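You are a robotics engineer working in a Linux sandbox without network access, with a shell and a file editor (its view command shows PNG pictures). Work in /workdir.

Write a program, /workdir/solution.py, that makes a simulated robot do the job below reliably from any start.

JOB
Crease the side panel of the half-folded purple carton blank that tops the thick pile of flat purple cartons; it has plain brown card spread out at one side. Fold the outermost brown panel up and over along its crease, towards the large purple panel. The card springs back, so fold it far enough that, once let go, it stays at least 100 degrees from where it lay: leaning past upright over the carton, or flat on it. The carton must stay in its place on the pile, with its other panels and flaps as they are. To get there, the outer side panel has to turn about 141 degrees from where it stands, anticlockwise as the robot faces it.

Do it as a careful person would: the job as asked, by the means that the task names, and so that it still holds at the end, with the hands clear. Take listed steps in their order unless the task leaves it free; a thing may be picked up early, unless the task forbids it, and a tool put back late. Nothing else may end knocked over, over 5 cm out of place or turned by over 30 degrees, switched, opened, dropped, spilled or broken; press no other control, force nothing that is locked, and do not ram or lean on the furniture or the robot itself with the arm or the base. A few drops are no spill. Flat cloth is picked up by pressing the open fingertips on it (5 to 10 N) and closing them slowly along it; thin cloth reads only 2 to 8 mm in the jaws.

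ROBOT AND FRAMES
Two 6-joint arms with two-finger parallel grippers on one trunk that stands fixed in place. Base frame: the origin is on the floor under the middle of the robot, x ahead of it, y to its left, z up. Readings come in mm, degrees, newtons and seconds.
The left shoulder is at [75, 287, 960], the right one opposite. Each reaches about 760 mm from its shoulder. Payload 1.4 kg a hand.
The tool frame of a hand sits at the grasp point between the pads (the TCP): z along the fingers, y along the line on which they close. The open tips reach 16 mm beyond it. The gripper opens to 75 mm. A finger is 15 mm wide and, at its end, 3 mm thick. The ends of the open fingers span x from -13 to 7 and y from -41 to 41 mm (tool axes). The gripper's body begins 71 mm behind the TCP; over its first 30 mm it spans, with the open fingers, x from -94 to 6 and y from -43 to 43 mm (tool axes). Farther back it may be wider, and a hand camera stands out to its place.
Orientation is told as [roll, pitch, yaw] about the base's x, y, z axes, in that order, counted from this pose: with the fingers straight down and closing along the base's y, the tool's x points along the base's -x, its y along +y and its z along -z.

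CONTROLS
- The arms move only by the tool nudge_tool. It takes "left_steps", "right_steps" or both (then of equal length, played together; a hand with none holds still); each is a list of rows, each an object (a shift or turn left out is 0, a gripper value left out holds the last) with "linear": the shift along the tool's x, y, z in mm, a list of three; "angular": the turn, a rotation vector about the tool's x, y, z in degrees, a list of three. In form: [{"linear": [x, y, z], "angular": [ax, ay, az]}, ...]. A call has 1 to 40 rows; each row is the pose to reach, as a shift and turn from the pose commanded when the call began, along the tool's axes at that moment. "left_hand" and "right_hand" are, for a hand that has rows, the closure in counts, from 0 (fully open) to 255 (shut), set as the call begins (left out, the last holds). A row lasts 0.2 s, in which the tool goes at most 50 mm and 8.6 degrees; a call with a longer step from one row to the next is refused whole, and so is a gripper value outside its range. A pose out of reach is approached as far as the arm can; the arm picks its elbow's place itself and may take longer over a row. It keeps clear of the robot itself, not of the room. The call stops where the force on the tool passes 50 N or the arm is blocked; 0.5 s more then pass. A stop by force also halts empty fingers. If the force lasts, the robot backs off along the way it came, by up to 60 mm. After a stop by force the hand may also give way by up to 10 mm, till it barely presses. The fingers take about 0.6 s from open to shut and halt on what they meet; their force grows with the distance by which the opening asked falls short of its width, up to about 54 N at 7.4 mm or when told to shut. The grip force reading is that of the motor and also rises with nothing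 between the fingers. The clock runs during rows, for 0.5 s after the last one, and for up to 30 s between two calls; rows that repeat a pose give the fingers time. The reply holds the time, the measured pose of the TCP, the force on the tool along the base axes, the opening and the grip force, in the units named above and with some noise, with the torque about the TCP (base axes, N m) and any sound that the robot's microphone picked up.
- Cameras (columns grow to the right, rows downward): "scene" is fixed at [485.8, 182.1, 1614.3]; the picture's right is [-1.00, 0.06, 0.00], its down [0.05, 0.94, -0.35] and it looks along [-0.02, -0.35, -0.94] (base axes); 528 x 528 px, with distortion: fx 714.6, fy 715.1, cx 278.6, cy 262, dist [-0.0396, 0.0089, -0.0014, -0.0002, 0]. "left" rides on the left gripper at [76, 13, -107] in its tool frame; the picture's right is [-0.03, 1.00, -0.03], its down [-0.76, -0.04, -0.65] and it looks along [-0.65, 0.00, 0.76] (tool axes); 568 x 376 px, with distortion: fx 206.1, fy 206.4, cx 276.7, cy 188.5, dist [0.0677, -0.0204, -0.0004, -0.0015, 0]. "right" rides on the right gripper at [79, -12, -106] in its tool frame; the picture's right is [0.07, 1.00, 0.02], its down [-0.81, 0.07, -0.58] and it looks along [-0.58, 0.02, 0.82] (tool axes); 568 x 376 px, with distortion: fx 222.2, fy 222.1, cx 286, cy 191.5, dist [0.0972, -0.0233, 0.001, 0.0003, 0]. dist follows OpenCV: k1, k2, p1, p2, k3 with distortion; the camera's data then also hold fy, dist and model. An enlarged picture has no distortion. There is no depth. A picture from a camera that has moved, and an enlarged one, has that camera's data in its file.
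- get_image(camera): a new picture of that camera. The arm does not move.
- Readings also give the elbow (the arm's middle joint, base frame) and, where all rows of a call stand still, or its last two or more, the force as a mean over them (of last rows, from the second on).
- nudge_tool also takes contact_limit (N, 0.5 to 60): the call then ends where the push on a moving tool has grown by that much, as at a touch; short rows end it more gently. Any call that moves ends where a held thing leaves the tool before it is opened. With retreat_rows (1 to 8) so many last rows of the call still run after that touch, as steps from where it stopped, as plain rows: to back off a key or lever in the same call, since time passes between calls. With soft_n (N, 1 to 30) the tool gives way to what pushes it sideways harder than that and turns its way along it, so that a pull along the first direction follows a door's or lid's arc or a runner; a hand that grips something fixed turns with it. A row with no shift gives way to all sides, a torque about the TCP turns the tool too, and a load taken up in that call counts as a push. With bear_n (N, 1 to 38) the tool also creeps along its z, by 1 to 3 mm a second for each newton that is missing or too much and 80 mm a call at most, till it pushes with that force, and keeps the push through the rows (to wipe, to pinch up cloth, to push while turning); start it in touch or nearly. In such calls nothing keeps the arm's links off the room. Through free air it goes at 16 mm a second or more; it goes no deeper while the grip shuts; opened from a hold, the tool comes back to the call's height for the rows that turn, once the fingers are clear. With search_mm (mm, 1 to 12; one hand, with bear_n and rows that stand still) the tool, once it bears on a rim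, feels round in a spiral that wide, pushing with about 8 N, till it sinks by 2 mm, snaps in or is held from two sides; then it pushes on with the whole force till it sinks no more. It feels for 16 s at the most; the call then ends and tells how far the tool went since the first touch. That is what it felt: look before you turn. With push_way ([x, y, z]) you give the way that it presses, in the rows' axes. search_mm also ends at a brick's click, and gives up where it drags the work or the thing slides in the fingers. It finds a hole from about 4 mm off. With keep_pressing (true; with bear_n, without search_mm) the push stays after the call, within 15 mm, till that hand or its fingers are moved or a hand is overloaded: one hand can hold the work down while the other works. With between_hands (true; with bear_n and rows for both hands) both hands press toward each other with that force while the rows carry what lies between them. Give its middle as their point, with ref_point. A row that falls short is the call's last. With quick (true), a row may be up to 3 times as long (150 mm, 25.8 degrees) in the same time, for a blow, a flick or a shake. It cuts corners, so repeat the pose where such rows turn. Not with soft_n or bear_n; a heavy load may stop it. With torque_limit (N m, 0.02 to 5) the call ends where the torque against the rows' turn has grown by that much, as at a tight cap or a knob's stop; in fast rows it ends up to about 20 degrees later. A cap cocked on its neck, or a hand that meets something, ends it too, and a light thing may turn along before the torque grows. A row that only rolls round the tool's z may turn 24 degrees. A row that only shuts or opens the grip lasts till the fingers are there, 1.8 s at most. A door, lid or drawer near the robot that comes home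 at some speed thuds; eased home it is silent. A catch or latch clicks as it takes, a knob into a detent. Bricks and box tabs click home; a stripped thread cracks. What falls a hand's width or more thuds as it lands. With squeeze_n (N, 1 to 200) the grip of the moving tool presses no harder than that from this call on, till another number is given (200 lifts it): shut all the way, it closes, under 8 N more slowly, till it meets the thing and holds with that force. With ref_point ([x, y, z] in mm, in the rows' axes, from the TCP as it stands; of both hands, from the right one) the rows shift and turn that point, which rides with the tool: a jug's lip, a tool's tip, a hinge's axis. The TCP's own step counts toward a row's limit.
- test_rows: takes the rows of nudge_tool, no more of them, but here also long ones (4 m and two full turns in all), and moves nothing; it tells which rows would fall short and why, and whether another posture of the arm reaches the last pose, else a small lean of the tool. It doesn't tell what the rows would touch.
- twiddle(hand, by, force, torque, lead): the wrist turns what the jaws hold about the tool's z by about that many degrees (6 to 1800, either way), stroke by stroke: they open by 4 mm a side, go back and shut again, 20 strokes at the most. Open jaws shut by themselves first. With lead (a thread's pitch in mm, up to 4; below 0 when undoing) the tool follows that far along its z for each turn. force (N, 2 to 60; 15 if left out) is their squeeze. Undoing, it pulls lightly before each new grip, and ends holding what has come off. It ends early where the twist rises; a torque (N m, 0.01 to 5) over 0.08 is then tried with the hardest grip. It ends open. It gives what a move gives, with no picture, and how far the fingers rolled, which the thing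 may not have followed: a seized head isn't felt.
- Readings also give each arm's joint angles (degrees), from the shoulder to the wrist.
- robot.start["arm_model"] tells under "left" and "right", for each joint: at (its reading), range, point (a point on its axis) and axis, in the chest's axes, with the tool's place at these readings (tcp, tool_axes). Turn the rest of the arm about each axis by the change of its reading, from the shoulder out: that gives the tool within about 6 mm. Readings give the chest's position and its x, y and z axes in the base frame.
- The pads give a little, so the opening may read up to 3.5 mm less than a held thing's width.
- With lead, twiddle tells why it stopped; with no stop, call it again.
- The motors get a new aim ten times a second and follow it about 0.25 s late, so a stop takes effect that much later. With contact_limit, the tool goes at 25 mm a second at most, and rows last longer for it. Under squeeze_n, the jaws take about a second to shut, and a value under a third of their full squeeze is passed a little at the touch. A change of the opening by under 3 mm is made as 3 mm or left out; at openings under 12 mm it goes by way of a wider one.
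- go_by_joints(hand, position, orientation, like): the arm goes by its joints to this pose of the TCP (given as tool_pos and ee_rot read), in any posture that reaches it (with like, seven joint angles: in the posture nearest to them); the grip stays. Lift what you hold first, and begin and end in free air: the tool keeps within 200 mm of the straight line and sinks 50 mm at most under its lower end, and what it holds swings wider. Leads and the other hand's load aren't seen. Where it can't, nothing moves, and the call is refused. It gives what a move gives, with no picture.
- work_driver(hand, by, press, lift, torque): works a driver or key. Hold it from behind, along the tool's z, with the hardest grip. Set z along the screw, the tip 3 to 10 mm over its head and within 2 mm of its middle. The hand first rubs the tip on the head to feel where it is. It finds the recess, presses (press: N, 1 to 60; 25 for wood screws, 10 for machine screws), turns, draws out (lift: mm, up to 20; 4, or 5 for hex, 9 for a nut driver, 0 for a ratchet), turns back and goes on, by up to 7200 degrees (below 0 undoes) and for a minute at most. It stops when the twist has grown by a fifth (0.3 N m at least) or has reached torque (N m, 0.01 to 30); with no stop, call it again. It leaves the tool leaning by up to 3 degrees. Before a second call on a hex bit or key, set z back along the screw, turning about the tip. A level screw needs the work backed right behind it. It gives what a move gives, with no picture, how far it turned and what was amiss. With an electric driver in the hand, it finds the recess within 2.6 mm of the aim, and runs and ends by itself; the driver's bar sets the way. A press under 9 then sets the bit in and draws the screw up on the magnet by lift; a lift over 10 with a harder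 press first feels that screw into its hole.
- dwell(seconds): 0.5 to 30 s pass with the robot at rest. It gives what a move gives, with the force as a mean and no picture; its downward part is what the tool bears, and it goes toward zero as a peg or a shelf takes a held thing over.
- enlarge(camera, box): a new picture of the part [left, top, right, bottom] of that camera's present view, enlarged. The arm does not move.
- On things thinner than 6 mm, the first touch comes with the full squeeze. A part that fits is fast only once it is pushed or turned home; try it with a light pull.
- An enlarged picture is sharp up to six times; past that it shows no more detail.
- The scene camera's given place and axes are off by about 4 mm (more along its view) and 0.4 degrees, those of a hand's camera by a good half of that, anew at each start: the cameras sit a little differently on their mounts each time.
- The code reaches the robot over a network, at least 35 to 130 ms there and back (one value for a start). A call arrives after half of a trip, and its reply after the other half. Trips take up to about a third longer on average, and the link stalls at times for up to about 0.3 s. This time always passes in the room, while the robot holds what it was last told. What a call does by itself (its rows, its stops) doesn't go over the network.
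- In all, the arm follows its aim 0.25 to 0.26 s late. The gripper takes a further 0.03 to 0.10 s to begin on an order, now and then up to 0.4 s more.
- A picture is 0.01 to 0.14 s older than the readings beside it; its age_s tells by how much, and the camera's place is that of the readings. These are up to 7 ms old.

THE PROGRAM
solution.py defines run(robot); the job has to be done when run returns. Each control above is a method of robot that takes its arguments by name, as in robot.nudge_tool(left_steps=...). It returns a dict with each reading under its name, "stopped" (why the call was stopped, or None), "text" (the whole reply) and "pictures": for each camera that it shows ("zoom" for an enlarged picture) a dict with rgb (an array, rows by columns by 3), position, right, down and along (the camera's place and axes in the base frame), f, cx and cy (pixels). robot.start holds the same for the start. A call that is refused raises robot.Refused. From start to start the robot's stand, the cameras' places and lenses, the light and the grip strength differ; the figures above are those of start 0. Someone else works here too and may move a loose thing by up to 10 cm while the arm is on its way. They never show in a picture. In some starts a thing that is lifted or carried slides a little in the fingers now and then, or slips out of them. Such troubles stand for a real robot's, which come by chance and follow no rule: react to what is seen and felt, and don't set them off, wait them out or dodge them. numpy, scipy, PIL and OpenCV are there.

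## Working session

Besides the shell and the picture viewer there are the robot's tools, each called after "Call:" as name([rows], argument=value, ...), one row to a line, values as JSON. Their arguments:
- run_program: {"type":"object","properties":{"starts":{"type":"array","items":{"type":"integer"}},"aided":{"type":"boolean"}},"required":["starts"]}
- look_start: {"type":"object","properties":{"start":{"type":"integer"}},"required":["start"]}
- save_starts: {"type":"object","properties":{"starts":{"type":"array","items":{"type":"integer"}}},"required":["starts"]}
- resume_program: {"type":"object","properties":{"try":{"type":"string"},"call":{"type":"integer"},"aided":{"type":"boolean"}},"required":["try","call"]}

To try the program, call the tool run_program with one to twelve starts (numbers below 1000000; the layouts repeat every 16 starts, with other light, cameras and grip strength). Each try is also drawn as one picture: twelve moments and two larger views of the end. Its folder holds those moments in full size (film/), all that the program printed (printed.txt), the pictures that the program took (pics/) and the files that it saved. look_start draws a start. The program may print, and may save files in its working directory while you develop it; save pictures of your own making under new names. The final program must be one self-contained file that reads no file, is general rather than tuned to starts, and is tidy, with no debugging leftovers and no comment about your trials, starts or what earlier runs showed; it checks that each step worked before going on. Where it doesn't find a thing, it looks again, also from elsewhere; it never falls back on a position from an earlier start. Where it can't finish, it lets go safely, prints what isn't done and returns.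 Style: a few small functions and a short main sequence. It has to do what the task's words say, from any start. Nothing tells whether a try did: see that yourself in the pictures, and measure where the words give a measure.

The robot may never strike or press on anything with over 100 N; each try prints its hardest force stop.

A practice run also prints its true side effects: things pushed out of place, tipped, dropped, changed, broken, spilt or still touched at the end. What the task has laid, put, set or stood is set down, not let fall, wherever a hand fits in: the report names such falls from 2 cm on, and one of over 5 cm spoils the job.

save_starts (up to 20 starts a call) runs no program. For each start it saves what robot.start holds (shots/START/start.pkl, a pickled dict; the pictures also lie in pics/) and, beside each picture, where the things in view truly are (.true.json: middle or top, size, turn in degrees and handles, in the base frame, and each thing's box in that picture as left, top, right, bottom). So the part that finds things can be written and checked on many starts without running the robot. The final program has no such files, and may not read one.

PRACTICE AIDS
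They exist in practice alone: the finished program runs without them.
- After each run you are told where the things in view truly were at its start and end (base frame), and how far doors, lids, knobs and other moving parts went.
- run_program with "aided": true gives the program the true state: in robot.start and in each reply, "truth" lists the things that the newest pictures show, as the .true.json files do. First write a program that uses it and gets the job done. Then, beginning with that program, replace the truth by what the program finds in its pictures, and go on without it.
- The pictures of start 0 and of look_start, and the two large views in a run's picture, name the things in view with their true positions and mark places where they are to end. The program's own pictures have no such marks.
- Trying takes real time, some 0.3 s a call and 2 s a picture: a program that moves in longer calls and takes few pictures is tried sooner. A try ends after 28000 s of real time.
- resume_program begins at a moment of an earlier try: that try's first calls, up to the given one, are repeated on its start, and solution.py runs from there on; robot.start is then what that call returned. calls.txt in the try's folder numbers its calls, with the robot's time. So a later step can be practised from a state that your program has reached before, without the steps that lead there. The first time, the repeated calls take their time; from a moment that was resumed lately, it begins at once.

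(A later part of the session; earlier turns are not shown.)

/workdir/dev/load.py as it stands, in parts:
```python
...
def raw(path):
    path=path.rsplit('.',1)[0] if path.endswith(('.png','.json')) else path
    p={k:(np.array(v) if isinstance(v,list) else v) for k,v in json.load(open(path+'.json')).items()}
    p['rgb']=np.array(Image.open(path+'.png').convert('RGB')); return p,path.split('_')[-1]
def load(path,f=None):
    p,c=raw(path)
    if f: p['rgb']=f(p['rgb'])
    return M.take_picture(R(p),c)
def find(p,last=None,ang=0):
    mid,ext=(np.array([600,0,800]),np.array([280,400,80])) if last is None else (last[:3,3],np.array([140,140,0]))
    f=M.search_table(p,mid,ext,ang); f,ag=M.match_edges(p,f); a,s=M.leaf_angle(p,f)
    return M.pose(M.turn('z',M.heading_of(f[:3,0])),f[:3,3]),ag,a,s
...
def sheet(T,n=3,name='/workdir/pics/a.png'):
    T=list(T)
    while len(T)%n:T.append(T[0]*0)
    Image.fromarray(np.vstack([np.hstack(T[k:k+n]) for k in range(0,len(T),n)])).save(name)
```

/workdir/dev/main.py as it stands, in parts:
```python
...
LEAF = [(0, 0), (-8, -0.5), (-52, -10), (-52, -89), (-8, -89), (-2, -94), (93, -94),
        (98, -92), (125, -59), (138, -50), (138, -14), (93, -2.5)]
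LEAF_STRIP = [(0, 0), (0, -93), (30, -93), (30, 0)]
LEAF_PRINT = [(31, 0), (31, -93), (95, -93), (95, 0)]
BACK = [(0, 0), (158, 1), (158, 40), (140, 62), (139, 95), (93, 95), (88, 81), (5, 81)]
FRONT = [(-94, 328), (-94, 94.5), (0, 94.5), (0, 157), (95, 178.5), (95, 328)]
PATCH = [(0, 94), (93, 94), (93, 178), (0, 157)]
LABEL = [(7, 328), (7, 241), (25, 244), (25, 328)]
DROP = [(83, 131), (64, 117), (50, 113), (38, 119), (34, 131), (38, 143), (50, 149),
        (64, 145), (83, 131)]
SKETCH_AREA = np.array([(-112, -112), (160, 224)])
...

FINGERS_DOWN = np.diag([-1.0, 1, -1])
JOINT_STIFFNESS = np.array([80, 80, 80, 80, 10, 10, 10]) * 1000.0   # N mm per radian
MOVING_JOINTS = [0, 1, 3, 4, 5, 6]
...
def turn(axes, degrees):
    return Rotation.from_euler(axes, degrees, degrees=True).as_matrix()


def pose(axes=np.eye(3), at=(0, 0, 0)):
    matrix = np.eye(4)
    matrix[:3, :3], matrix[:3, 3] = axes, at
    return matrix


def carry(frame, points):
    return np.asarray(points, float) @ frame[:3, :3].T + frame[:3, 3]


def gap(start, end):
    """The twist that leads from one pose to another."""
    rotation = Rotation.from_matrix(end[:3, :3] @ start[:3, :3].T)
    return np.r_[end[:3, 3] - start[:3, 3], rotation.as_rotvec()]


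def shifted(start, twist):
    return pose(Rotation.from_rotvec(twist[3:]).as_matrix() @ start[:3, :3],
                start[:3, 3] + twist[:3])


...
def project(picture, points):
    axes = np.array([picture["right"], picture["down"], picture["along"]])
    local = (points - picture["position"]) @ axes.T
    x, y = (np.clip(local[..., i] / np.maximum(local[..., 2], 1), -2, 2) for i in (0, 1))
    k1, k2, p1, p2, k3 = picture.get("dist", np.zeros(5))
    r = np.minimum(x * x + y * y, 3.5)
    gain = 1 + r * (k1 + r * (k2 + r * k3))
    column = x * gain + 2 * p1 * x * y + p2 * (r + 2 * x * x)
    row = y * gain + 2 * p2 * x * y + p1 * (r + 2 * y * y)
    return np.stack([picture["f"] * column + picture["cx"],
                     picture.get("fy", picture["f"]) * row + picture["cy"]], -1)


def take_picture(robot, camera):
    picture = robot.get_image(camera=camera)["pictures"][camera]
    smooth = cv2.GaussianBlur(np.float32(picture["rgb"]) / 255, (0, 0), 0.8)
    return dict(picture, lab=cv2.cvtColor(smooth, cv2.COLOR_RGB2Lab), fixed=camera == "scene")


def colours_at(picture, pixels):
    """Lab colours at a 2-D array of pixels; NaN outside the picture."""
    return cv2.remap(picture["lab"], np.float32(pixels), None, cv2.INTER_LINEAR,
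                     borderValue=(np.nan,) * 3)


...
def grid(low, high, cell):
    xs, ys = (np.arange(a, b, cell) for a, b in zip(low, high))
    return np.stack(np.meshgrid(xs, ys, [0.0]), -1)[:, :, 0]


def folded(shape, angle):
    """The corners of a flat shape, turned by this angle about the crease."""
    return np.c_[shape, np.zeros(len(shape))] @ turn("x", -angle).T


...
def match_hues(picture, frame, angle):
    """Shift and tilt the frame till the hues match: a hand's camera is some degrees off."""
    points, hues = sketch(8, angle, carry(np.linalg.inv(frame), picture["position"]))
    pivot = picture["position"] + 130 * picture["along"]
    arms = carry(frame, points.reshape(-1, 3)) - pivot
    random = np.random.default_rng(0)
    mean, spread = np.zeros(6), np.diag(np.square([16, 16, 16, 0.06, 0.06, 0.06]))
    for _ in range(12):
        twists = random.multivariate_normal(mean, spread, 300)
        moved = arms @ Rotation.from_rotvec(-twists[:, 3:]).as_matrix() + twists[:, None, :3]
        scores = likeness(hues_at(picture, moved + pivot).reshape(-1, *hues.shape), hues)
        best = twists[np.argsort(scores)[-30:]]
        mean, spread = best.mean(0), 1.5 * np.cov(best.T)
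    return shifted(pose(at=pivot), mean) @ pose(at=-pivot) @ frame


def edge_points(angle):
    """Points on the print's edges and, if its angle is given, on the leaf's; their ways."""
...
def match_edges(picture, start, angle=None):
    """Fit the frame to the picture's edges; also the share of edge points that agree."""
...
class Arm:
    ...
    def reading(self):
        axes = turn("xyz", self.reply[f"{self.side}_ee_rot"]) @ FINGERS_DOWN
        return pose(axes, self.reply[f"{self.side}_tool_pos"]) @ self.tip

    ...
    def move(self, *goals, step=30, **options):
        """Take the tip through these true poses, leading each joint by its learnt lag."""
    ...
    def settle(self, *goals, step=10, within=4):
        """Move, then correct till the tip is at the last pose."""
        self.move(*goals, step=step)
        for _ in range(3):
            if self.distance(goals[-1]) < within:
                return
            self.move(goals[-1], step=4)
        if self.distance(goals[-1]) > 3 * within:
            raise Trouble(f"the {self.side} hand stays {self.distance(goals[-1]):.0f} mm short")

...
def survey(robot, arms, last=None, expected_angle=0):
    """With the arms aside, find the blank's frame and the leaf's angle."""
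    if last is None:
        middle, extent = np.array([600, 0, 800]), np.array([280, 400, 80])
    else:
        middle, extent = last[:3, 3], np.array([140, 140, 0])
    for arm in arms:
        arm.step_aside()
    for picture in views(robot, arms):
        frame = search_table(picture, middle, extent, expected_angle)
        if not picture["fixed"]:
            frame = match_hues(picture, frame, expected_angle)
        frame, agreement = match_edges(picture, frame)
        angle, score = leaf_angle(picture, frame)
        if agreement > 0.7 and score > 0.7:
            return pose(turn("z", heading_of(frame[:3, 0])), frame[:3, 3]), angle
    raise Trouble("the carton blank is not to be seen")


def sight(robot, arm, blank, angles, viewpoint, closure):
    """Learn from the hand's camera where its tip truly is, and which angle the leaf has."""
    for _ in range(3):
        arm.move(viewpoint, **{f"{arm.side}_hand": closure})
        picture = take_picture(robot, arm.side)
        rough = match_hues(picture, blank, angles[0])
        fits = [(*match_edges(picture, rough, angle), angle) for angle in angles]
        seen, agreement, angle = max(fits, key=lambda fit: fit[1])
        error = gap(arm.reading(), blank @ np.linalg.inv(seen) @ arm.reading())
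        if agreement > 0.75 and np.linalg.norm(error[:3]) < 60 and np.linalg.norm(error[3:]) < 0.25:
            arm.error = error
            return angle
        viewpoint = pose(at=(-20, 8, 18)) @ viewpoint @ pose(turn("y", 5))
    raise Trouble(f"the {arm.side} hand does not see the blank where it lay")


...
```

View /workdir/pics/a.png

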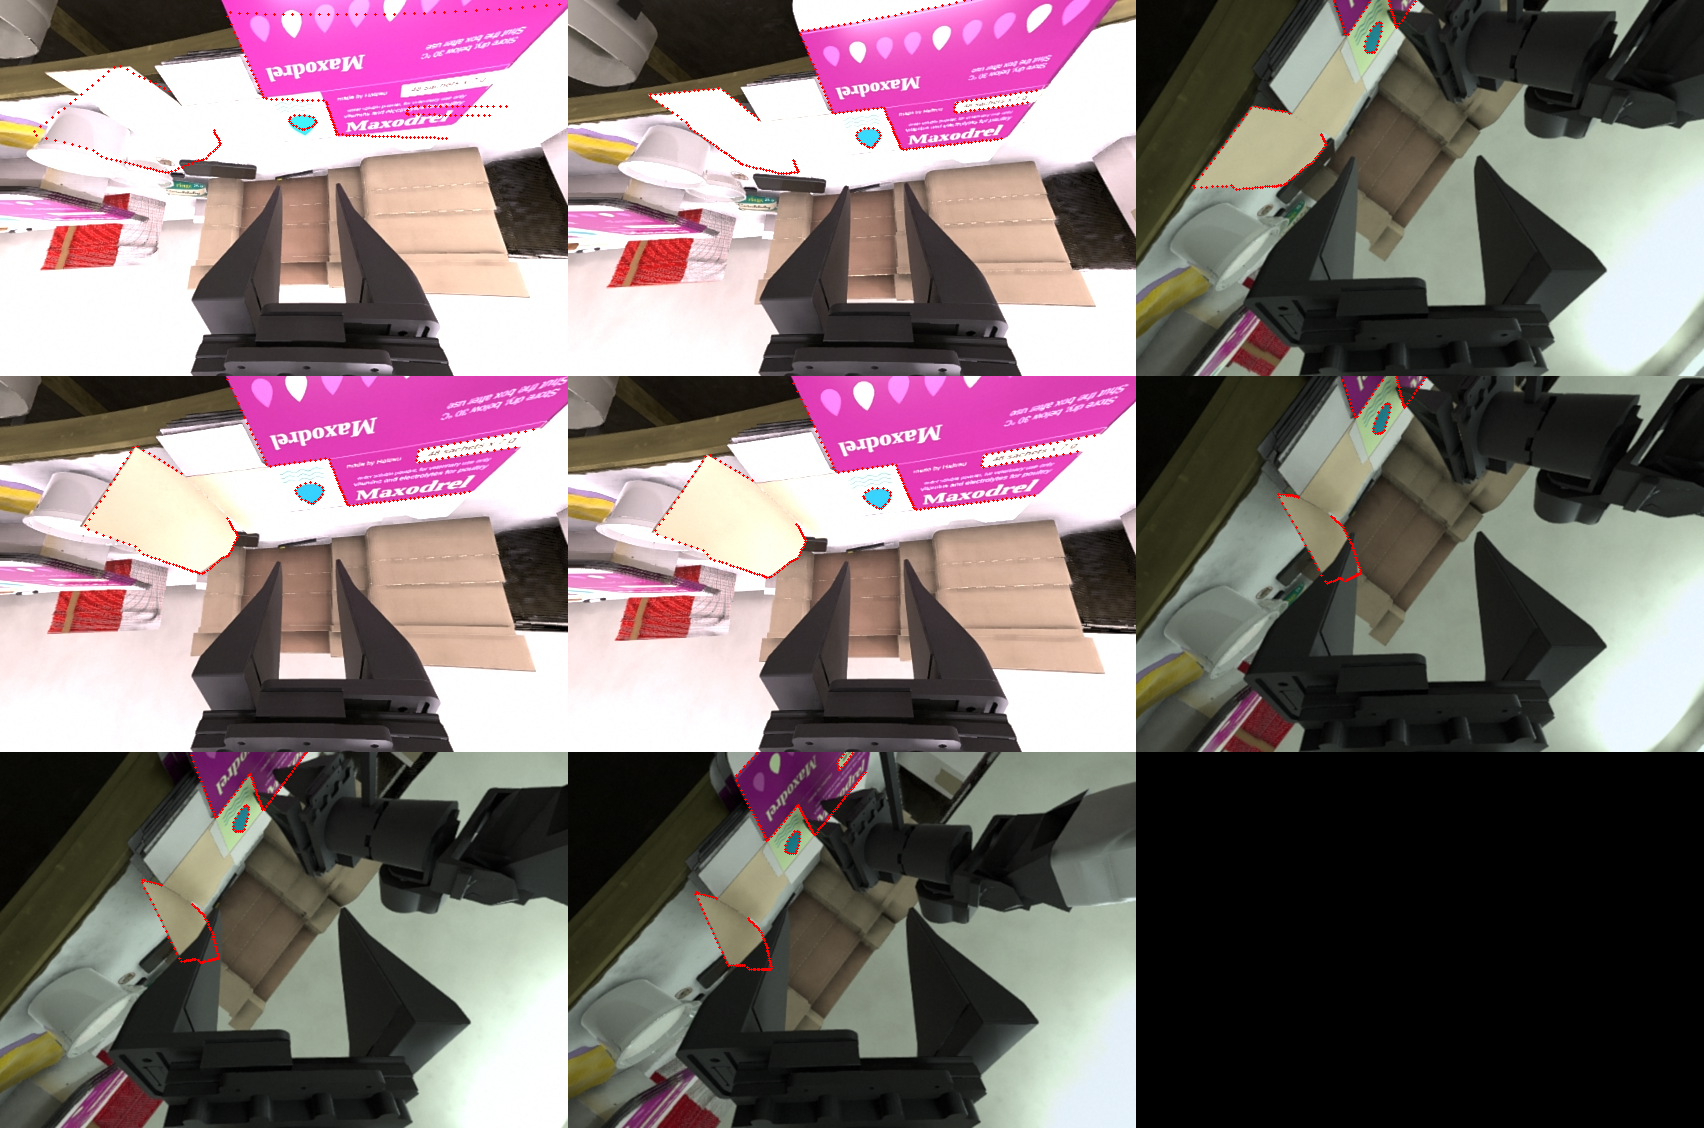

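```bash
cd /workdir && cat > dev/expo.py <<'E'
import glob,re,numpy as np,sys
from PIL import Image
S={}
for f in glob.glob('/workdir/shots/*/pics/000_*.png')+glob.glob('/workdir/runs/*/pics/000_*.png'):
    m=re.search(r'(?:shots/|start)(\d+)/pics/000_(left|right|scene)\.png',f)
    if m:
        a=np.array(Image.open(f).convert('RGB')).astype(float)
        S[int(m[1]),m[2]]=(a.mean(),(a.min(2)>245).mean(),a.mean((0,1))/a.mean())
print(len(S)//3,'starts')
for c in('scene','left','right'):
    L=sorted((v[0],k[0],v[1]) for k,v in S.items() if k[1]==c)
    print(c,'dark',[(k,round(m)) for m,k,s in L[:5]],'median',round(L[len(L)//2][0]),'bright',[(k,round(m),round(float(s),2)) for m,k,s in L[-8:]])
E
python3 dev/expo.py
```

```text
80 starts
scene dark [(41, 67), (50, 70), (32, 78), (33, 79), (210, 80)] median 94 bright [(29, 114, 0.01), (46, 114, 0.04), (55, 116, 0.0), (8, 121, 0.12), (51, 121, 0.04), (19, 124, 0.08), (100, 126, 0.07), (40, 128, 0.15)]
left dark [(50, 60), (1, 62), (212, 63), (41, 66), (113, 67)] median 79 bright [(11, 94, 0.06), (13, 95, 0.05), (118, 96, 0.04), (43, 96, 0.05), (19, 101, 0.04), (29, 102, 0.02), (27, 107, 0.07), (210, 117, 0.13)]
right dark [(44, 59), (101, 62), (22, 63), (43, 64), (31, 64)] median 79 bright [(0, 89, 0.06), (59, 90, 0.05), (20, 91, 0.07), (113, 91, 0.08), (36, 91, 0.05), (25, 93, 0.06), (57, 93, 0.03), (52, 95, 0.03)]
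```

```bash
cd /workdir && for d in runs/0{07,08,09,1,2}*; do echo -n "$(basename $d): "; ls $d/pics | grep png | grep -v ^000 | sed 's/.png//;s/_scene/s/;s/_left/l/;s/_right/r/' | head -24 | tr '\n' ' '; echo; done
```

```text
007_start0: 003s 005l 013r 038s 
007_start1: 004s 006l 017r 040s 
008_start14: 003s 005l 015r 020r 021l 022s 025r 026l 027s 033r 034l 035s 038r 040l 041s 056s 
008_start3: 003s 005l 012r 017r 018l 019s 022r 023l 024s 028r 029l 030s 033r 034l 036s 051s 
009_start15: 004s 006l 013r 020l 038s 
009_start2: 004s 006l 013r 021l 039s 
009_start6: 004s 007l 014r 021l 039s 
009_start8: 004s 006l 013r 020l 038s 
012_start25: 004s 006l 013r 020l 030s 032l 039r 041r 044r 052s 054l 063r 066r 068r 076s 
012_start51: 004s 006l 014r 019l 029s 031l 039r 042r 044r 053s 055l 063r 066r 068r 076s 
013_start25: 004s 006l 013r 018l 028s 030l 038r 044l 054s 056l 064r 067r 074l 091s 
013_start56: 004s 006l 013r 019l 029s 031l 038r 043l 053s 055l 062r 064r 066r 074s 
014_start32: 004s 007l 014r 020l 030s 032l 039r 046l 063s 
014_start56: 004s 006l 013r 020l 030s 032l 039r 045l 063s 
015_start33: 004s 006l 011l 019r 027l 046s 048l 
015_start35: 004s 006l 011l 018r 025l 044s 046l 
016_start20: 004s 007l 009l 012l 018s 020l 027r 034l 042s 044l 051r 060l 077s 
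016_start23: 004s 007l 009l 012l 018s 020l 028r 035l 043s 045l 052r 059l 076s 
017_start100: 004s 006l 013r 020l 038s 
017_start101: 004s 006l 013r 021l 039s 
017_start103: 004s 006l 013r 021l 039s 
017_start105: 004s 006l 017r 028l 047s 
017_start106: 004s 007l 015r 022l 040s 
017_start107: 004s 007l 014r 022l 040s 
017_start108: 004s 006l 013r 021l 039s 
017_start109: 004s 007l 014r 021l 039s 
017_start110: 004s 006l 013r 020l 039s 
017_start113: 004s 006l 016r 024l 042s 
017_start118: 004s 006l 014r 022l 040s 
017_start120: 003s 005l 012r 019l 038s 
018_start105: 004s 006l 014r 017r 018s 019l 020_zoom 022r 023s 024l 025_zoom 027r 028s 029l 030_zoom 032r 033s 034l 035_zoom 037r 038s 039l 040_zoom 
019_start100: 004s 006l 014r 020l 038s 
019_start105: 004s 006l 014r 020l 038s 
019_start107: 004s 007l 014r 020l 038s 
019_start113: 004s 006l 013r 019l 038s 
020_start107: 004s 007l 010s 011l 013s 014l 016s 017l 019r 022s 023l 025s 026l 029s 030l 031l 033s 034l 036s 037l 039s 040l 042s 043l 
021_start208: 004s 007l 014r 020l 038s 
021_start209: 003s 005l 013r 019l 040s 
021_start210: 004s 006l 009l 016r 023l 031s 033l 040r 042r 044r 053s 055l 062r 064r 066r 074s 
021_start211: 004s 007l 014r 020l 038s 
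021_start212: 004s 006l 014r 021l 039s 
021_start213: 003s 005l 012r 018l 036s 
021_start214: 004s 007l 014r 020l 038s 
021_start215: 004s 007l 014r 020l 038s 
```

```bash
cd /workdir/dev && cat > u2.py <<'E'
import os;os.environ['OMP_NUM_THREADS']=os.environ['OPENBLAS_NUM_THREADS']='1'
from load import *
import pickle,multiprocessing as mp
def one(d):
    cv2.setNumThreads(1)
    out=[];b=None;state='s';ang=0;ls=None
    for f in sorted(glob.glob(d+'/pics/*.png')):
        if '/000_' in f or 'zoom' in f: continue
        c=f[:-4].split('_')[-1];p=load(f)
        if c=='scene':
            b,ag,a,s=find(p,b,0 if b is None else 120);state='s';out.append(dict(f=f,kind='scene',blank=b,angle=a,ag=ag));continue
        if c=='left' and state=='r': out.append(dict(f=f,kind='mid',blank=b,seen=ls[0],sight=ls[1],angle=ang));continue
        angles=range(0,135,3) if c=='left' else (ang,ang-3,ang+3)
        rough=M.match_hues(p,b,angles[0])
        seen,ag,a=max([(*M.match_edges(p,rough,a),a) for a in angles],key=lambda f:f[1])
        if c=='left': ang=a;ls=seen,f
        else: state='r'
        out.append(dict(f=f,kind=c,blank=b,seen=seen,ag=ag,angle=a))
    return out
D=[d for n in('009','012','013','014','017','019','021') for d in sorted(glob.glob(f'/workdir/runs/{n}_*'))]
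with mp.Pool(2) as P: A=sum(P.map(one,D,1),[])
pickle.dump(A,open('set.pkl','wb'))
for k in('left','right'):
    print(k,' '.join(f"{e['f'].split('/')[3].replace('_start',':')}/{e['f'].split('/')[-1][:3]}={e['ag']:.2f}@{e['angle']}" for e in A if e['kind']==k))
E
time python3 u2.py
```

```text
left 009:15/006=1.00@0 009:2/006=0.97@0 009:6/007=0.97@0 009:8/006=0.97@0 012:25/006=0.99@0 012:25/032=0.99@66 012:25/054=1.00@66 012:51/006=1.00@0 012:51/031=1.00@69 012:51/055=0.99@66 013:25/006=0.99@0 013:25/030=1.00@36 013:25/056=0.98@93 013:56/006=0.99@0 013:56/031=1.00@39 013:56/055=1.00@96 014:32/007=0.98@0 014:32/032=1.00@90 014:56/006=0.99@0 014:56/032=0.99@96 017:100/006=0.98@0 017:101/006=0.97@0 017:103/006=0.97@0 017:105/006=0.98@0 017:106/007=0.97@0 017:107/007=0.97@0 017:108/006=1.00@0 017:109/007=0.98@0 017:110/006=0.98@0 017:113/006=1.00@0 017:118/006=1.00@0 017:120/005=0.98@0 019:100/006=0.98@0 019:105/006=0.98@0 019:107/007=0.97@0 019:113/006=1.00@0 021:208/007=0.98@0 021:209/005=0.98@0 021:210/006=0.42@48 021:210/009=0.84@0 021:210/033=0.95@69 021:210/055=0.99@66 021:211/007=0.99@0 021:212/006=1.00@0 021:213/005=0.99@0 021:214/007=0.96@0 021:215/007=0.96@0
right 009:15/013=0.99@0 009:2/013=0.91@0 009:6/014=0.91@0 009:8/013=0.92@0 012:25/013=0.97@0 012:25/039=0.85@69 012:25/041=0.84@69 012:25/044=0.99@69 012:25/063=0.87@69 012:25/066=0.90@69 012:25/068=0.99@69 012:51/014=0.89@0 012:51/039=0.80@66 012:51/042=0.77@66 012:51/044=0.87@66 012:51/063=0.80@66 012:51/066=0.76@66 012:51/068=0.89@63 013:25/013=0.96@0 013:25/038=0.83@33 013:25/064=0.42@90 013:25/067=0.77@96 013:56/013=1.00@0 013:56/038=1.00@36 013:56/062=0.80@93 013:56/064=0.68@96 013:56/066=0.66@99 014:32/014=0.89@0 014:32/039=0.77@87 014:56/013=0.94@0 014:56/039=0.83@96 017:100/013=0.90@-3 017:101/013=0.90@0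 017:103/013=0.91@0 017:105/017=0.91@0 017:106/015=0.91@0 017:107/014=0.91@0 017:108/013=0.94@0 017:109/014=0.90@0 017:110/013=0.93@0 017:113/016=0.88@-3 017:118/014=0.87@0 017:120/012=0.90@0 019:100/014=0.91@0 019:105/014=0.91@0 019:107/014=0.91@0 019:113/013=0.91@0 021:208/014=0.87@0 021:209/013=0.90@0 021:210/016=0.93@0 021:210/040=0.69@66 021:210/042=0.64@66 021:210/044=0.69@66 021:210/062=0.63@69 021:210/064=0.66@63 021:210/066=0.72@63 021:211/014=0.93@0 021:212/014=0.79@-3 021:213/012=0.94@0 021:214/014=0.92@0 021:215/014=0.90@0
real	2m6.339s
user	3m52.370s
sys	0m15.244s
```

```bash
cd /workdir/dev && cat > u3.py <<'E'
from load import *
import pickle
A=pickle.load(open('set.pkl','rb'))
def marks(p,frame,angle):
    points,ways=M.edge_points(angle);reach=3
    pixels=M.project(p,M.carry(frame,points));along=M.project(p,M.carry(frame,points+ways))-pixels
    across=along[:,::-1]*[1,-1]/(np.linalg.norm(along,axis=1)[:,None]+1e-9)
    steps=np.arange(-reach-1,reach+1.1,0.5)
    col=M.colours_at(p,pixels[:,None]+across[:,None]*steps[:,None])
    con=np.linalg.norm((col[:,4:]-col[:,:-4])*[0.4,1,1],axis=2);shown=np.isfinite(con).all(1);con=np.nan_to_num(con);steps=steps[2:-2]
    off=steps[np.argmax(con*np.exp(-.5*(steps/reach)**2),1)];sharp=con.max(1)>3
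    a=cv2.resize(p['rgb'][:250,:378],None,fx=1.5,fy=1.5)
    for (x,y),s,sh,o in zip(pixels,shown,sharp,off):
        if s: cv2.circle(a,(int(round(x*1.5)),int(round(y*1.5))),1,(0,255,0) if sh and abs(o)<=1 else (255,0,0) if sh else (0,160,255),-1)
    return a
T=[]
for k in['021_start212/pics/014','017_start118/pics/014','021_start208/pics/014','017_start100/pics/013','021_start210/pics/042','013_start25/pics/064','013_start56/pics/066','014_start32/pics/039','013_start25/pics/038']:
    e=[e for e in A if k in e['f']][0];T.append(marks(load(e['f']),e['seen'],e['angle']))
sheet(T)
E
python3 u3.py
```

```text
(no output)
```

View /workdir/pics/a.png

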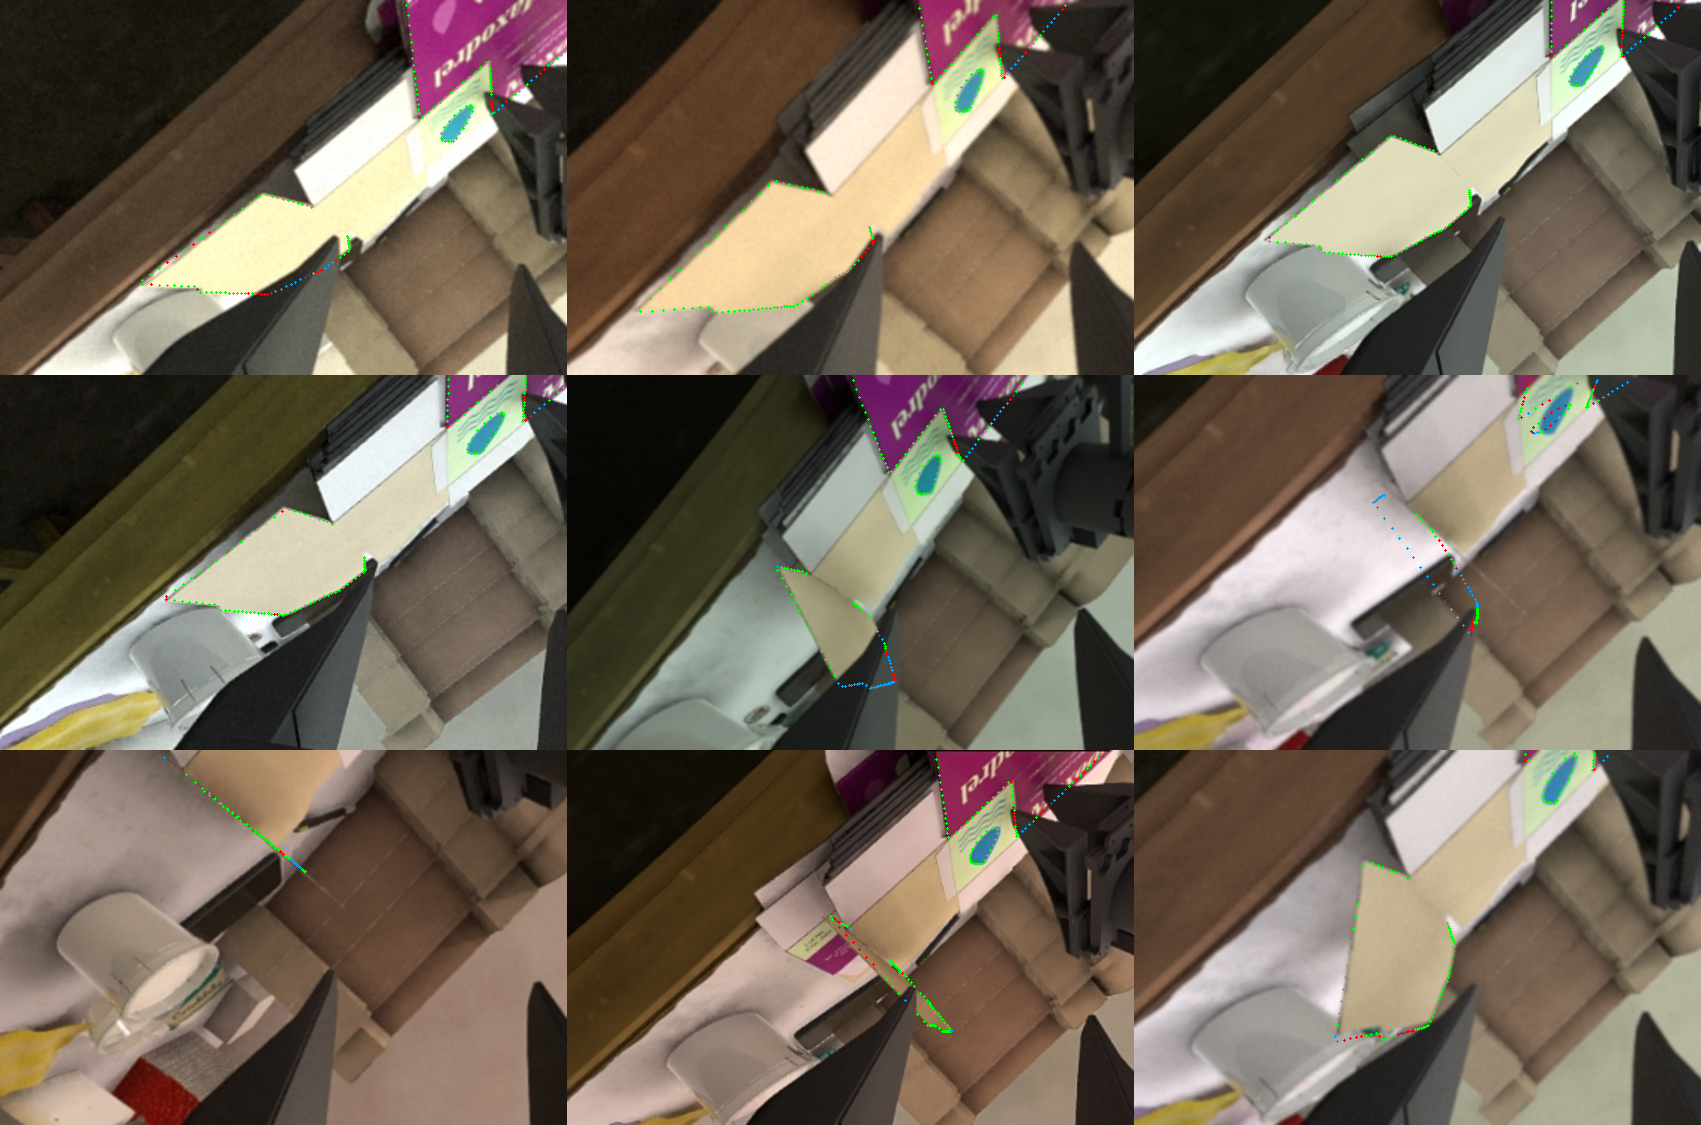

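```bash
cd /workdir/dev && cat > u5.py <<'E'
import os;os.environ['OMP_NUM_THREADS']=os.environ['OPENBLAS_NUM_THREADS']='1'
from load import *
from u4 import A,level
from main import *
import multiprocessing as mp
FLAP=[(0,2),(-55,10),(-55,90),(0,93)]
def variant(v):
    S,bg,flap,vmax,wash=v
    def feat(c): return np.tanh((c-np.float32([60,0,0]))/np.float32([S,25,25]))
    area=np.array([(-112,-112),(160,vmax)])
    def sk(cell,angle=0,eye=(0,0,1000)):
        W,B,P,G,BL=(90,0,0),(85,2,16),(40,45,-18),(85,-14,12),(55,-8,-35)
        shapes=[(BACK,B),(FRONT,P),(PATCH,G),(DROP,BL),(LABEL,W)]+[(FLAP,W)]*flap
        for shape,hue in [(LEAF,B)] if turn("x",-angle)[:,2]@eye>0 else [(LEAF,W),(LEAF_STRIP,G),(LEAF_PRINT,P)]:
            rays=folded(shape,angle)-eye
            shapes.append(((eye+rays*eye[2]/np.maximum(-rays[:,2:],5))[:,:2],hue))
        pts=grid(*area,cell);h=np.zeros((*pts.shape[:2],3),np.float32);h[...,0]=bg
        for shape,hue in shapes: cv2.fillPoly(h,[np.int32(np.round((shape-area[0])/cell))],hue)
        return pts,feat(h)
    M.sketch=sk;M.hues_at=lambda p,pts:feat(colours_at(p,project(p,pts)))
def one(x):
    e,lv,v=x;cv2.setNumThreads(1);variant(v)
    l0=level(e); g=1 if lv==0 or l0>250 else lv/l0
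    p=load(e['f'],lambda a:np.uint8(np.clip(a*float(g),0,255)))
    rough=M.match_hues(p,e['blank'],0 if e['kind']=='left' else e['angle'])
    seen,ag=M.match_edges(p,rough,e['angle'])
    q=(45,180,0) if e['kind']=='left' else (0,-75,-15)
    return ag,np.linalg.norm(M.carry(seen,q)-M.carry(e['seen'],q)),np.linalg.norm(M.carry(rough,q)-M.carry(e['seen'],q))
if __name__=='__main__':
  with mp.Pool(2) as P:
   for v in eval(sys.argv[1]):
    print(v)
    for k in('left','right'):
        E=[e for e in A if e['kind']==k][::2 if k=='left' else 1];s=''
        for lv in (0,280,330):
            r=np.array(P.map(one,[(e,lv,v) for e in E],1));good=r[:,1]<6
            s+=f" | {lv}: {good.sum()}/{len(E)} rough {np.median(r[:,2]):.0f} badag {np.sort(r[~good,0])[-3:]}"
        print('  ',k,s,flush=True)
E
time python3 u5.py "[(1e6,60,0,224,0),(40,np.nan,1,224,0),(40,60,1,224,0),(40,60,1,328,0),(70,55,1,328,0)]"
```

```text
(1000000.0, 60, 0, 224, 0)
   left  | 0: 18/18 rough 20 badag [] | 280: 17/18 rough 17 badag [0.69] | 330: 5/18 rough 10 badag [0.62 0.63 0.64]
   right  | 0: 22/22 rough 23 badag [] | 280: 17/22 rough 38 badag [0.74 0.74 0.76] | 330: 3/22 rough 67 badag [0.7  0.73 0.76]
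(40, nan, 1, 224, 0)
   left  | 0: 18/18 rough 21 badag [] | 280: 18/18 rough 23 badag [] | 330: 17/18 rough 26 badag [0.53]
   right  | 0: 21/22 rough 26 badag [0.83] | 280: 17/22 rough 37 badag [0.65 0.72 0.74] | 330: 7/22 rough 69 badag [0.72 0.74 0.9 ]
(40, 60, 1, 224, 0)
   left  | 0: 17/18 rough 21 badag [0.44] | 280: 15/18 rough 24 badag [0.44 0.58 0.63] | 330: 6/18 rough 29 badag [0.56 0.56 0.66]
   right  | 0: 16/22 rough 24 badag [0.57 0.62 0.83] | 280: 17/22 rough 30 badag [0.63 0.67 0.73] | 330: 10/22 rough 47 badag [0.75 0.77 0.84]
(40, 60, 1, 328, 0)
   left  | 0: 18/18 rough 16 badag [] | 280: 17/18 rough 15 badag [0.58] | 330: 7/18 rough 21 badag [0.54 0.56 0.62]
   right  | 0: 14/22 rough 25 badag [0.6  0.62 0.84] | 280: 10/22 rough 31 badag [0.72 0.72 0.73] | 330: 9/22 rough 61 badag [0.66 0.71 0.81]
(70, 55, 1, 328, 0)
   left  | 0: 18/18 rough 16 badag [] | 280: 18/18 rough 15 badag [] | 330: 17/18 rough 18 badag [0.45]
   right  | 0: 21/22 rough 25 badag [0.84] | 280: 14/22 rough 33 badag [0.64 0.67 0.71] | 330: 8/22 rough 75 badag [0.69 0.72 0.76]
real	5m11.032s
user	8m43.854s
sys	1m23.209s
```

```bash
cd /workdir/dev && python3 - <<'E'
from load import *
import pickle
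from u4 import A
for k in('left','right'):
    T=[]
    for e in A:
        if e['kind']!=k: continue
        p,_=raw(e['f']);pv=p['position']+130*p['along']
        T.append(M.gap(M.pose(at=pv),e['seen']@np.linalg.inv(e['blank'])@M.pose(at=pv))*[1,1,1,57.3,57.3,57.3])
    T=np.array(T);print(k,'mean',T.mean(0),'sd',T.std(0),'max',abs(T).max(0))
s=open('main.py').read()
s=s.replace('''    mean, spread = np.zeros(6), np.diag(np.square([16, 16, 16, 0.06, 0.06, 0.06]))
''','''    mean, spread = np.zeros(6), np.diag(CAMERA_DOUBT ** 2)
''').replace('''        best = twists[np.argsort(scores)[-30:]]
''','''        scores -= LAM * np.square(twists / CAMERA_DOUBT).sum(1)
        best = twists[np.argsort(scores)[-30:]]
''').replace('''
FINGERS_DOWN =''','''
LAM = 0
CAMERA_DOUBT = np.array([16, 16, 16, 0.06, 0.06, 0.06])             # mm and radians
FINGERS_DOWN =''')
open('main.py','w').write(s)
s=open('u5.py').read().replace("    def feat(c)","    M.LAM=wash\n    def feat(c)")
open('u5.py','w').write(s)
E
time python3 u5.py "[(1e6,60,0,224,.01),(1e6,60,0,328,.01),(1e6,60,0,328,.03),(70,55,1,328,.01),(70,55,1,328,.03),(50,np.nan,1,328,.015)]"
```

```text
left mean [ 2.33 -4.03  1.47 -0.99 -0.82  0.  ] sd [5.02 5.19 7.5  1.96 2.08 1.93] max [14.51 13.83 28.41  5.91  4.95  4.25]
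right mean [-0.61  4.36  5.98  1.19 -0.29 -0.75] sd [ 6.49  4.8  11.42  2.03  1.73  1.37] max [20.23 15.36 26.85  4.27  3.82  3.61]
(1000000.0, 60, 0, 224, 0.01)
   left  | 0: 18/18 rough 9 badag [] | 280: 18/18 rough 9 badag [] | 330: 18/18 rough 7 badag []
   right  | 0: 22/22 rough 14 badag [] | 280: 19/22 rough 17 badag [0.57 0.72 0.78] | 330: 9/22 rough 27 badag [0.71 0.73 0.74]
(1000000.0, 60, 0, 328, 0.01)
   left  | 0: 18/18 rough 10 badag [] | 280: 18/18 rough 9 badag [] | 330: 18/18 rough 9 badag []
   right  | 0: 22/22 rough 11 badag [] | 280: 21/22 rough 16 badag [0.74] | 330: 11/22 rough 24 badag [0.71 0.71 0.75]
(1000000.0, 60, 0, 328, 0.03)
   left  | 0: 18/18 rough 3 badag [] | 280: 18/18 rough 4 badag [] | 330: 18/18 rough 5 badag []
   right  | 0: 22/22 rough 9 badag [] | 280: 22/22 rough 10 badag [] | 330: 14/22 rough 16 badag [0.65 0.71 0.75]
(70, 55, 1, 328, 0.01)
   left  | 0: 18/18 rough 6 badag [] | 280: 18/18 rough 10 badag [] | 330: 18/18 rough 9 badag []
   right  | 0: 22/22 rough 16 badag [] | 280: 22/22 rough 16 badag [] | 330: 19/22 rough 17 badag [0.62 0.63 0.74]
(70, 55, 1, 328, 0.03)
   left  | 0: 18/18 rough 3 badag [] | 280: 18/18 rough 3 badag [] | 330: 18/18 rough 5 badag []
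   right  | 0: 21/22 rough 11 badag [0.79] | 280: 22/22 rough 12 badag [] | 330: 20/22 rough 13 badag [0.61 0.67]
(50, nan, 1, 328, 0.015)
   left  | 0: 18/18 rough 5 badag [] | 280: 18/18 rough 7 badag [] | 330: 18/18 rough 10 badag []
   right  | 0: 21/22 rough 15 badag [0.78] | 280: 22/22 rough 16 badag [] | 330: 17/22 rough 17 badag [0.63 0.67 0.74]
real	7m8.178s
user	12m6.913s
sys	1m48.181s
```

```bash
cd /workdir/dev && cat > u6.py <<'E'
import os;os.environ['OMP_NUM_THREADS']=os.environ['OPENBLAS_NUM_THREADS']='1'
from load import *
from u5 import variant
import pickle,multiprocessing as mp
A=[e for e in pickle.load(open('set.pkl','rb')) if e['kind']=='scene' and ('/017_' in e['f'] or '/021_' in e['f'])]
def level(e):
    p,_=raw(e['f']);px=M.project(p,M.carry(e['blank'],M.grid((100,60),(135,85),5)))
    return np.median(cv2.remap(p['rgb'],np.float32(px),None,1,borderMode=cv2.BORDER_REPLICATE)[...,1])
def one(x):
    e,lv,v=x;cv2.setNumThreads(1)
    if v: variant(v);M.SKETCH_AREA[1,1]=v[3]
    l0=level(e); g=1 if lv==0 or l0>250 else lv/l0
    p=load(e['f'],lambda a:np.uint8(np.clip(a*float(g),0,255)))
    b,ag,a,s=find(p,*((e['blank'],120) if e['angle']>50 else ()))
    return ag,s,np.linalg.norm(M.gap(b,e['blank'])[:3]),a-e['angle']
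if __name__=='__main__':
   print(sorted(int(level(e)) for e in A if e['angle']<50))
   for v in eval(sys.argv[1]):
    with mp.Pool(2) as P:
     print(v)
     for k,E in(('start',[e for e in A if e['angle']<50][::2]),('end',[e for e in A if e['angle']>100][::2])):
        for lv in eval(sys.argv[2]):
            r=np.array(P.map(one,[(e,lv,v) for e in E],1));good=r[:,2]<8
            print('  ',k,f"{lv}: {good.sum()}/{len(E)} ag {np.sort(r[good,0])[:2]} score {np.sort(r[good,1])[[0,good.sum()//2,-1]]} dangle {r[good,3].min():.0f}..{r[good,3].max():.0f} bad {r[~good,:2].ravel()}",flush=True)
E
time python3 u6.py "[None,(70,55,1,328,0)]" "(0,280,330)"
```

```text
[158, 169, 173, 174, 178, 179, 180, 183, 183, 184, 188, 189, 192, 193, 193, 194, 201, 201, 201, 215]
None
   start 0: 10/10 ag [1. 1.] score [0.88 0.93 0.94] dangle 0..0 bad []
   start 280: 10/10 ag [0.98 1.  ] score [0.76 0.84 0.87] dangle 0..82 bad []
   start 330: 10/10 ag [0.97 0.98] score [0.63 0.76 0.82] dangle 71..98 bad []
   end 0: 10/10 ag [1. 1.] score [0.8  0.88 0.92] dangle 0..0 bad []
   end 280: 10/10 ag [0.99 0.99] score [0.72 0.79 0.86] dangle -2..1 bad []
   end 330: 9/10 ag [0.91 0.97] score [0.62 0.71 0.83] dangle -2..2 bad [0.91 0.74]
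(70, 55, 1, 328, 0)
   start 0: 10/10 ag [1. 1.] score [0.78 0.84 0.88] dangle -5..10 bad []
   start 280: 10/10 ag [0.98 1.  ] score [0.67 0.79 0.83] dangle -4..25 bad []
   start 330: 10/10 ag [0.96 0.98] score [0.53 0.71 0.8 ] dangle -4..16 bad []
   end 0: 10/10 ag [1. 1.] score [0.74 0.77 0.83] dangle 0..2 bad []
   end 280: 8/10 ag [0.99 1.  ] score [0.63 0.73 0.79] dangle -2..1 bad [1.   0.74 0.69 0.59]
   end 330: 8/10 ag [0.91 0.97] score [0.54 0.68 0.79] dangle -2..2 bad [0.91 0.7  0.65 0.57]
real	1m8.775s
user	2m13.670s
sys	0m0.268s
```

```bash
cd /workdir/dev && python3 - <<'E'
s=open('main.py').read()
s=s.replace('''LAM = 0
CAMERA_DOUBT = np.array([16, 16, 16, 0.06, 0.06, 0.06])             # mm and radians
''','')
s=s.replace('''    mean, spread = np.zeros(6), np.diag(CAMERA_DOUBT ** 2)
''','''    doubt = np.array([16, 16, 16, 0.06, 0.06, 0.06])
    mean, spread = np.zeros(6), np.diag(doubt ** 2)
''').replace("scores -= LAM * np.square(twists / CAMERA_DOUBT).sum(1)","scores -= 0.03 * np.square(twists / doubt).sum(1)")
s=s.replace("agreement > 0.7 and score > 0.7","agreement > 0.75 and score > 0.6")
old=s[s.index('    for _ in range(3):\n        arm.move(viewpoint'):s.index('            arm.error = error')]
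s=s.replace(old,'''    fits = []
    for needed in (0.9, 0.85, 0.75):
        arm.move(viewpoint, **{f"{arm.side}_hand": closure})
        picture = take_picture(robot, arm.side)
        rough = match_hues(picture, blank, angles[0])
        for angle in angles:
            seen, agreement = match_edges(picture, rough, angle)
            error = gap(arm.reading(), blank @ np.linalg.inv(seen) @ arm.reading())
            plausible = np.linalg.norm(error[:3]) < 60 and np.linalg.norm(error[3:]) < 0.25
            fits.append((agreement * plausible, angle, error))
        agreement, angle, error = max(fits, key=lambda fit: fit[0])
        if agreement > needed:
''')
open('main.py','w').write(s)
E
cat > u7.py <<'E'
from load import *
import pickle
A=[e for e in pickle.load(open('set.pkl','rb')) if e['kind']=='mid' and e['f'][14:17] in('009','017','019','021')]
for e in A:e['up']=1
for run,sc,sg,mids in[('016_start20','018','020',['034']),('016_start23','018','020',['035']),('020_start107','004','007',['017','026'])]:
    d=f'/workdir/runs/{run}/pics/';b=find(load(d+sc+'_scene'))[0];p=load(d+sg+'_left');seen=M.match_edges(p,M.match_hues(p,b,0),0)[0]
    A+=[dict(f=d+m+'_left.png',seen=seen,blank=b,sight=d+sg+'_left.png',up=0) for m in mids]
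def cam(p): return M.pose(np.array([p['right'],p['down'],p['along']]).T,p['position'])
CT=np.linalg.inv(M.pose(np.array([[0,1,0],[-.79,0,-.613],[-.613,0,.79]]).T,(77,0,-107)))@M.pose(at=(7,0,16))
for e in A:
    t0=cam(raw(e['sight'])[0])@CT;t1=cam(raw(e['f'])[0])@CT
    err=M.gap(t0,e['blank']@np.linalg.inv(e['seen'])@t0)
    e['frame']=t1@np.linalg.inv(M.shifted(t1,err))@e['blank']
pickle.dump(A,open('mid.pkl','wb'))
T=[]
for e in A:
    s=''
    for g in(1,.6,1.5):
        p=load(e['f'],lambda a:np.uint8(np.clip(a*float(g),0,255)))
        px=M.project(p,M.carry(e['frame']@M.pose(M.turn('x',110)),M.grid((50,20),(115,60),3)))
        c=M.colours_at(p,px);L=c[...,0]
        rough=np.nanpercentile(abs(np.diff(L,axis=0)),95)
        s+=f" | shown {np.isfinite(L).mean():.2f} L {np.nanmedian(L):.0f} sd {np.nanstd(L)/np.nanmean(L):.3f} rough {rough/np.nanmean(L):.3f}"
        if g==1 and (not e['up'] or e['f'][23:26] in('210','209','212','113','100')):
            a=p['rgb'].copy()
            for x,y in px.reshape(-1,2):cv2.circle(a,(int(x),int(y)),1,(255,0,0),-1)
            T.append(a)
    print(e['up'],e['f'][14:26],s)
sheet(T[-9:])
E
python3 u7.py
```

```text
1 009_start15/  | shown 1.00 L 67 sd 0.065 rough 0.026 | shown 1.00 L 41 sd 0.069 rough 0.028 | shown 1.00 L 96 sd 0.039 rough 0.018
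1 009_start2/p  | shown 1.00 L 63 sd 0.044 rough 0.027 | shown 1.00 L 39 sd 0.047 rough 0.028 | shown 1.00 L 91 sd 0.038 rough 0.024
1 009_start6/p  | shown 1.00 L 61 sd 0.041 rough 0.023 | shown 1.00 L 38 sd 0.044 rough 0.025 | shown 1.00 L 89 sd 0.039 rough 0.021
1 009_start8/p  | shown 1.00 L 79 sd 0.036 rough 0.016 | shown 1.00 L 49 sd 0.038 rough 0.017 | shown 1.00 L 100 sd 0.002 rough 0.001
1 017_start100  | shown 1.00 L 70 sd 0.042 rough 0.018 | shown 1.00 L 43 sd 0.045 rough 0.019 | shown 1.00 L 99 sd 0.017 rough 0.013
1 017_start101  | shown 1.00 L 55 sd 0.046 rough 0.022 | shown 1.00 L 33 sd 0.050 rough 0.024 | shown 1.00 L 80 sd 0.045 rough 0.022
1 017_start103  | shown 1.00 L 59 sd 0.054 rough 0.021 | shown 1.00 L 36 sd 0.058 rough 0.024 | shown 1.00 L 86 sd 0.051 rough 0.020
1 017_start105  | shown 1.00 L 65 sd 0.045 rough 0.023 | shown 1.00 L 40 sd 0.049 rough 0.025 | shown 1.00 L 92 sd 0.033 rough 0.017
1 017_start106  | shown 1.00 L 64 sd 0.038 rough 0.020 | shown 1.00 L 39 sd 0.041 rough 0.021 | shown 1.00 L 92 sd 0.031 rough 0.017
1 017_start107  | shown 1.00 L 53 sd 0.041 rough 0.029 | shown 1.00 L 32 sd 0.044 rough 0.032 | shown 1.00 L 77 sd 0.039 rough 0.028
1 017_start108  | shown 1.00 L 66 sd 0.058 rough 0.025 | shown 1.00 L 41 sd 0.062 rough 0.027 | shown 1.00 L 95 sd 0.042 rough 0.020
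1 017_start109  | shown 1.00 L 61 sd 0.040 rough 0.017 | shown 1.00 L 38 sd 0.043 rough 0.018 | shown 1.00 L 89 sd 0.034 rough 0.015
1 017_start110  | shown 1.00 L 68 sd 0.055 rough 0.029 | shown 1.00 L 42 sd 0.059 rough 0.031 | shown 1.00 L 96 sd 0.028 rough 0.017
1 017_start113  | shown 1.00 L 46 sd 0.044 rough 0.019 | shown 1.00 L 28 sd 0.048 rough 0.021 | shown 1.00 L 67 sd 0.042 rough 0.018
1 017_start118  | shown 1.00 L 83 sd 0.057 rough 0.025 | shown 1.00 L 52 sd 0.061 rough 0.027 | shown 1.00 L 99 sd 0.004 rough 0.002
1 017_start120  | shown 1.00 L 55 sd 0.055 rough 0.024 | shown 1.00 L 33 sd 0.059 rough 0.027 | shown 1.00 L 80 sd 0.053 rough 0.023
1 019_start100  | shown 1.00 L 70 sd 0.043 rough 0.018 | shown 1.00 L 43 sd 0.046 rough 0.020 | shown 1.00 L 99 sd 0.018 rough 0.013
1 019_start105  | shown 1.00 L 72 sd 0.048 rough 0.020 | shown 1.00 L 44 sd 0.051 rough 0.022 | shown 1.00 L 99 sd 0.019 rough 0.013
1 019_start107  | shown 1.00 L 53 sd 0.042 rough 0.030 | shown 1.00 L 32 sd 0.045 rough 0.032 | shown 1.00 L 77 sd 0.040 rough 0.028
1 019_start113  | shown 1.00 L 57 sd 0.041 rough 0.018 | shown 1.00 L 35 sd 0.044 rough 0.019 | shown 1.00 L 83 sd 0.038 rough 0.016
1 021_start208  | shown 1.00 L 68 sd 0.051 rough 0.021 | shown 1.00 L 42 sd 0.054 rough 0.022 | shown 1.00 L 97 sd 0.027 rough 0.015
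1 021_start209  | shown 1.00 L 79 sd 0.053 rough 0.022 | shown 1.00 L 49 sd 0.056 rough 0.024 | shown 1.00 L 99 sd 0.003 rough 0.002
1 021_start210  | shown 1.00 L 93 sd 0.039 rough 0.015 | shown 1.00 L 58 sd 0.041 rough 0.017 | shown 1.00 L 100 sd 0.000 rough 0.000
1 021_start211  | shown 1.00 L 65 sd 0.037 rough 0.026 | shown 1.00 L 40 sd 0.040 rough 0.029 | shown 1.00 L 92 sd 0.029 rough 0.020
1 021_start212  | shown 0.99 L 57 sd 0.050 rough 0.027 | shown 0.99 L 35 sd 0.054 rough 0.030 | shown 0.99 L 83 sd 0.046 rough 0.025
1 021_start213  | shown 1.00 L 79 sd 0.030 rough 0.015 | shown 1.00 L 49 sd 0.031 rough 0.015 | shown 1.00 L 99 sd 0.002 rough 0.001
1 021_start214  | shown 1.00 L 63 sd 0.025 rough 0.016 | shown 1.00 L 39 sd 0.027 rough 0.017 | shown 1.00 L 91 sd 0.021 rough 0.014
1 021_start215  | shown 1.00 L 57 sd 0.057 rough 0.024 | shown 1.00 L 35 sd 0.061 rough 0.026 | shown 1.00 L 83 sd 0.054 rough 0.023
0 016_start20/  | shown 1.00 L 48 sd 0.259 rough 0.381 | shown 1.00 L 29 sd 0.290 rough 0.417 | shown 1.00 L 70 sd 0.232 rough 0.333
0 016_start23/  | shown 1.00 L 40 sd 0.338 rough 0.471 | shown 1.00 L 24 sd 0.386 rough 0.535 | shown 1.00 L 59 sd 0.312 rough 0.410
0 020_start107  | shown 1.00 L 22 sd 0.491 rough 0.850 | shown 1.00 L 12 sd 0.577 rough 1.004 | shown 1.00 L 34 sd 0.451 rough 0.786
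0 020_start107  | shown 1.00 L 26 sd 0.461 rough 0.757 | shown 1.00 L 14 sd 0.536 rough 0.877 | shown 1.00 L 39 sd 0.426 rough 0.703
```

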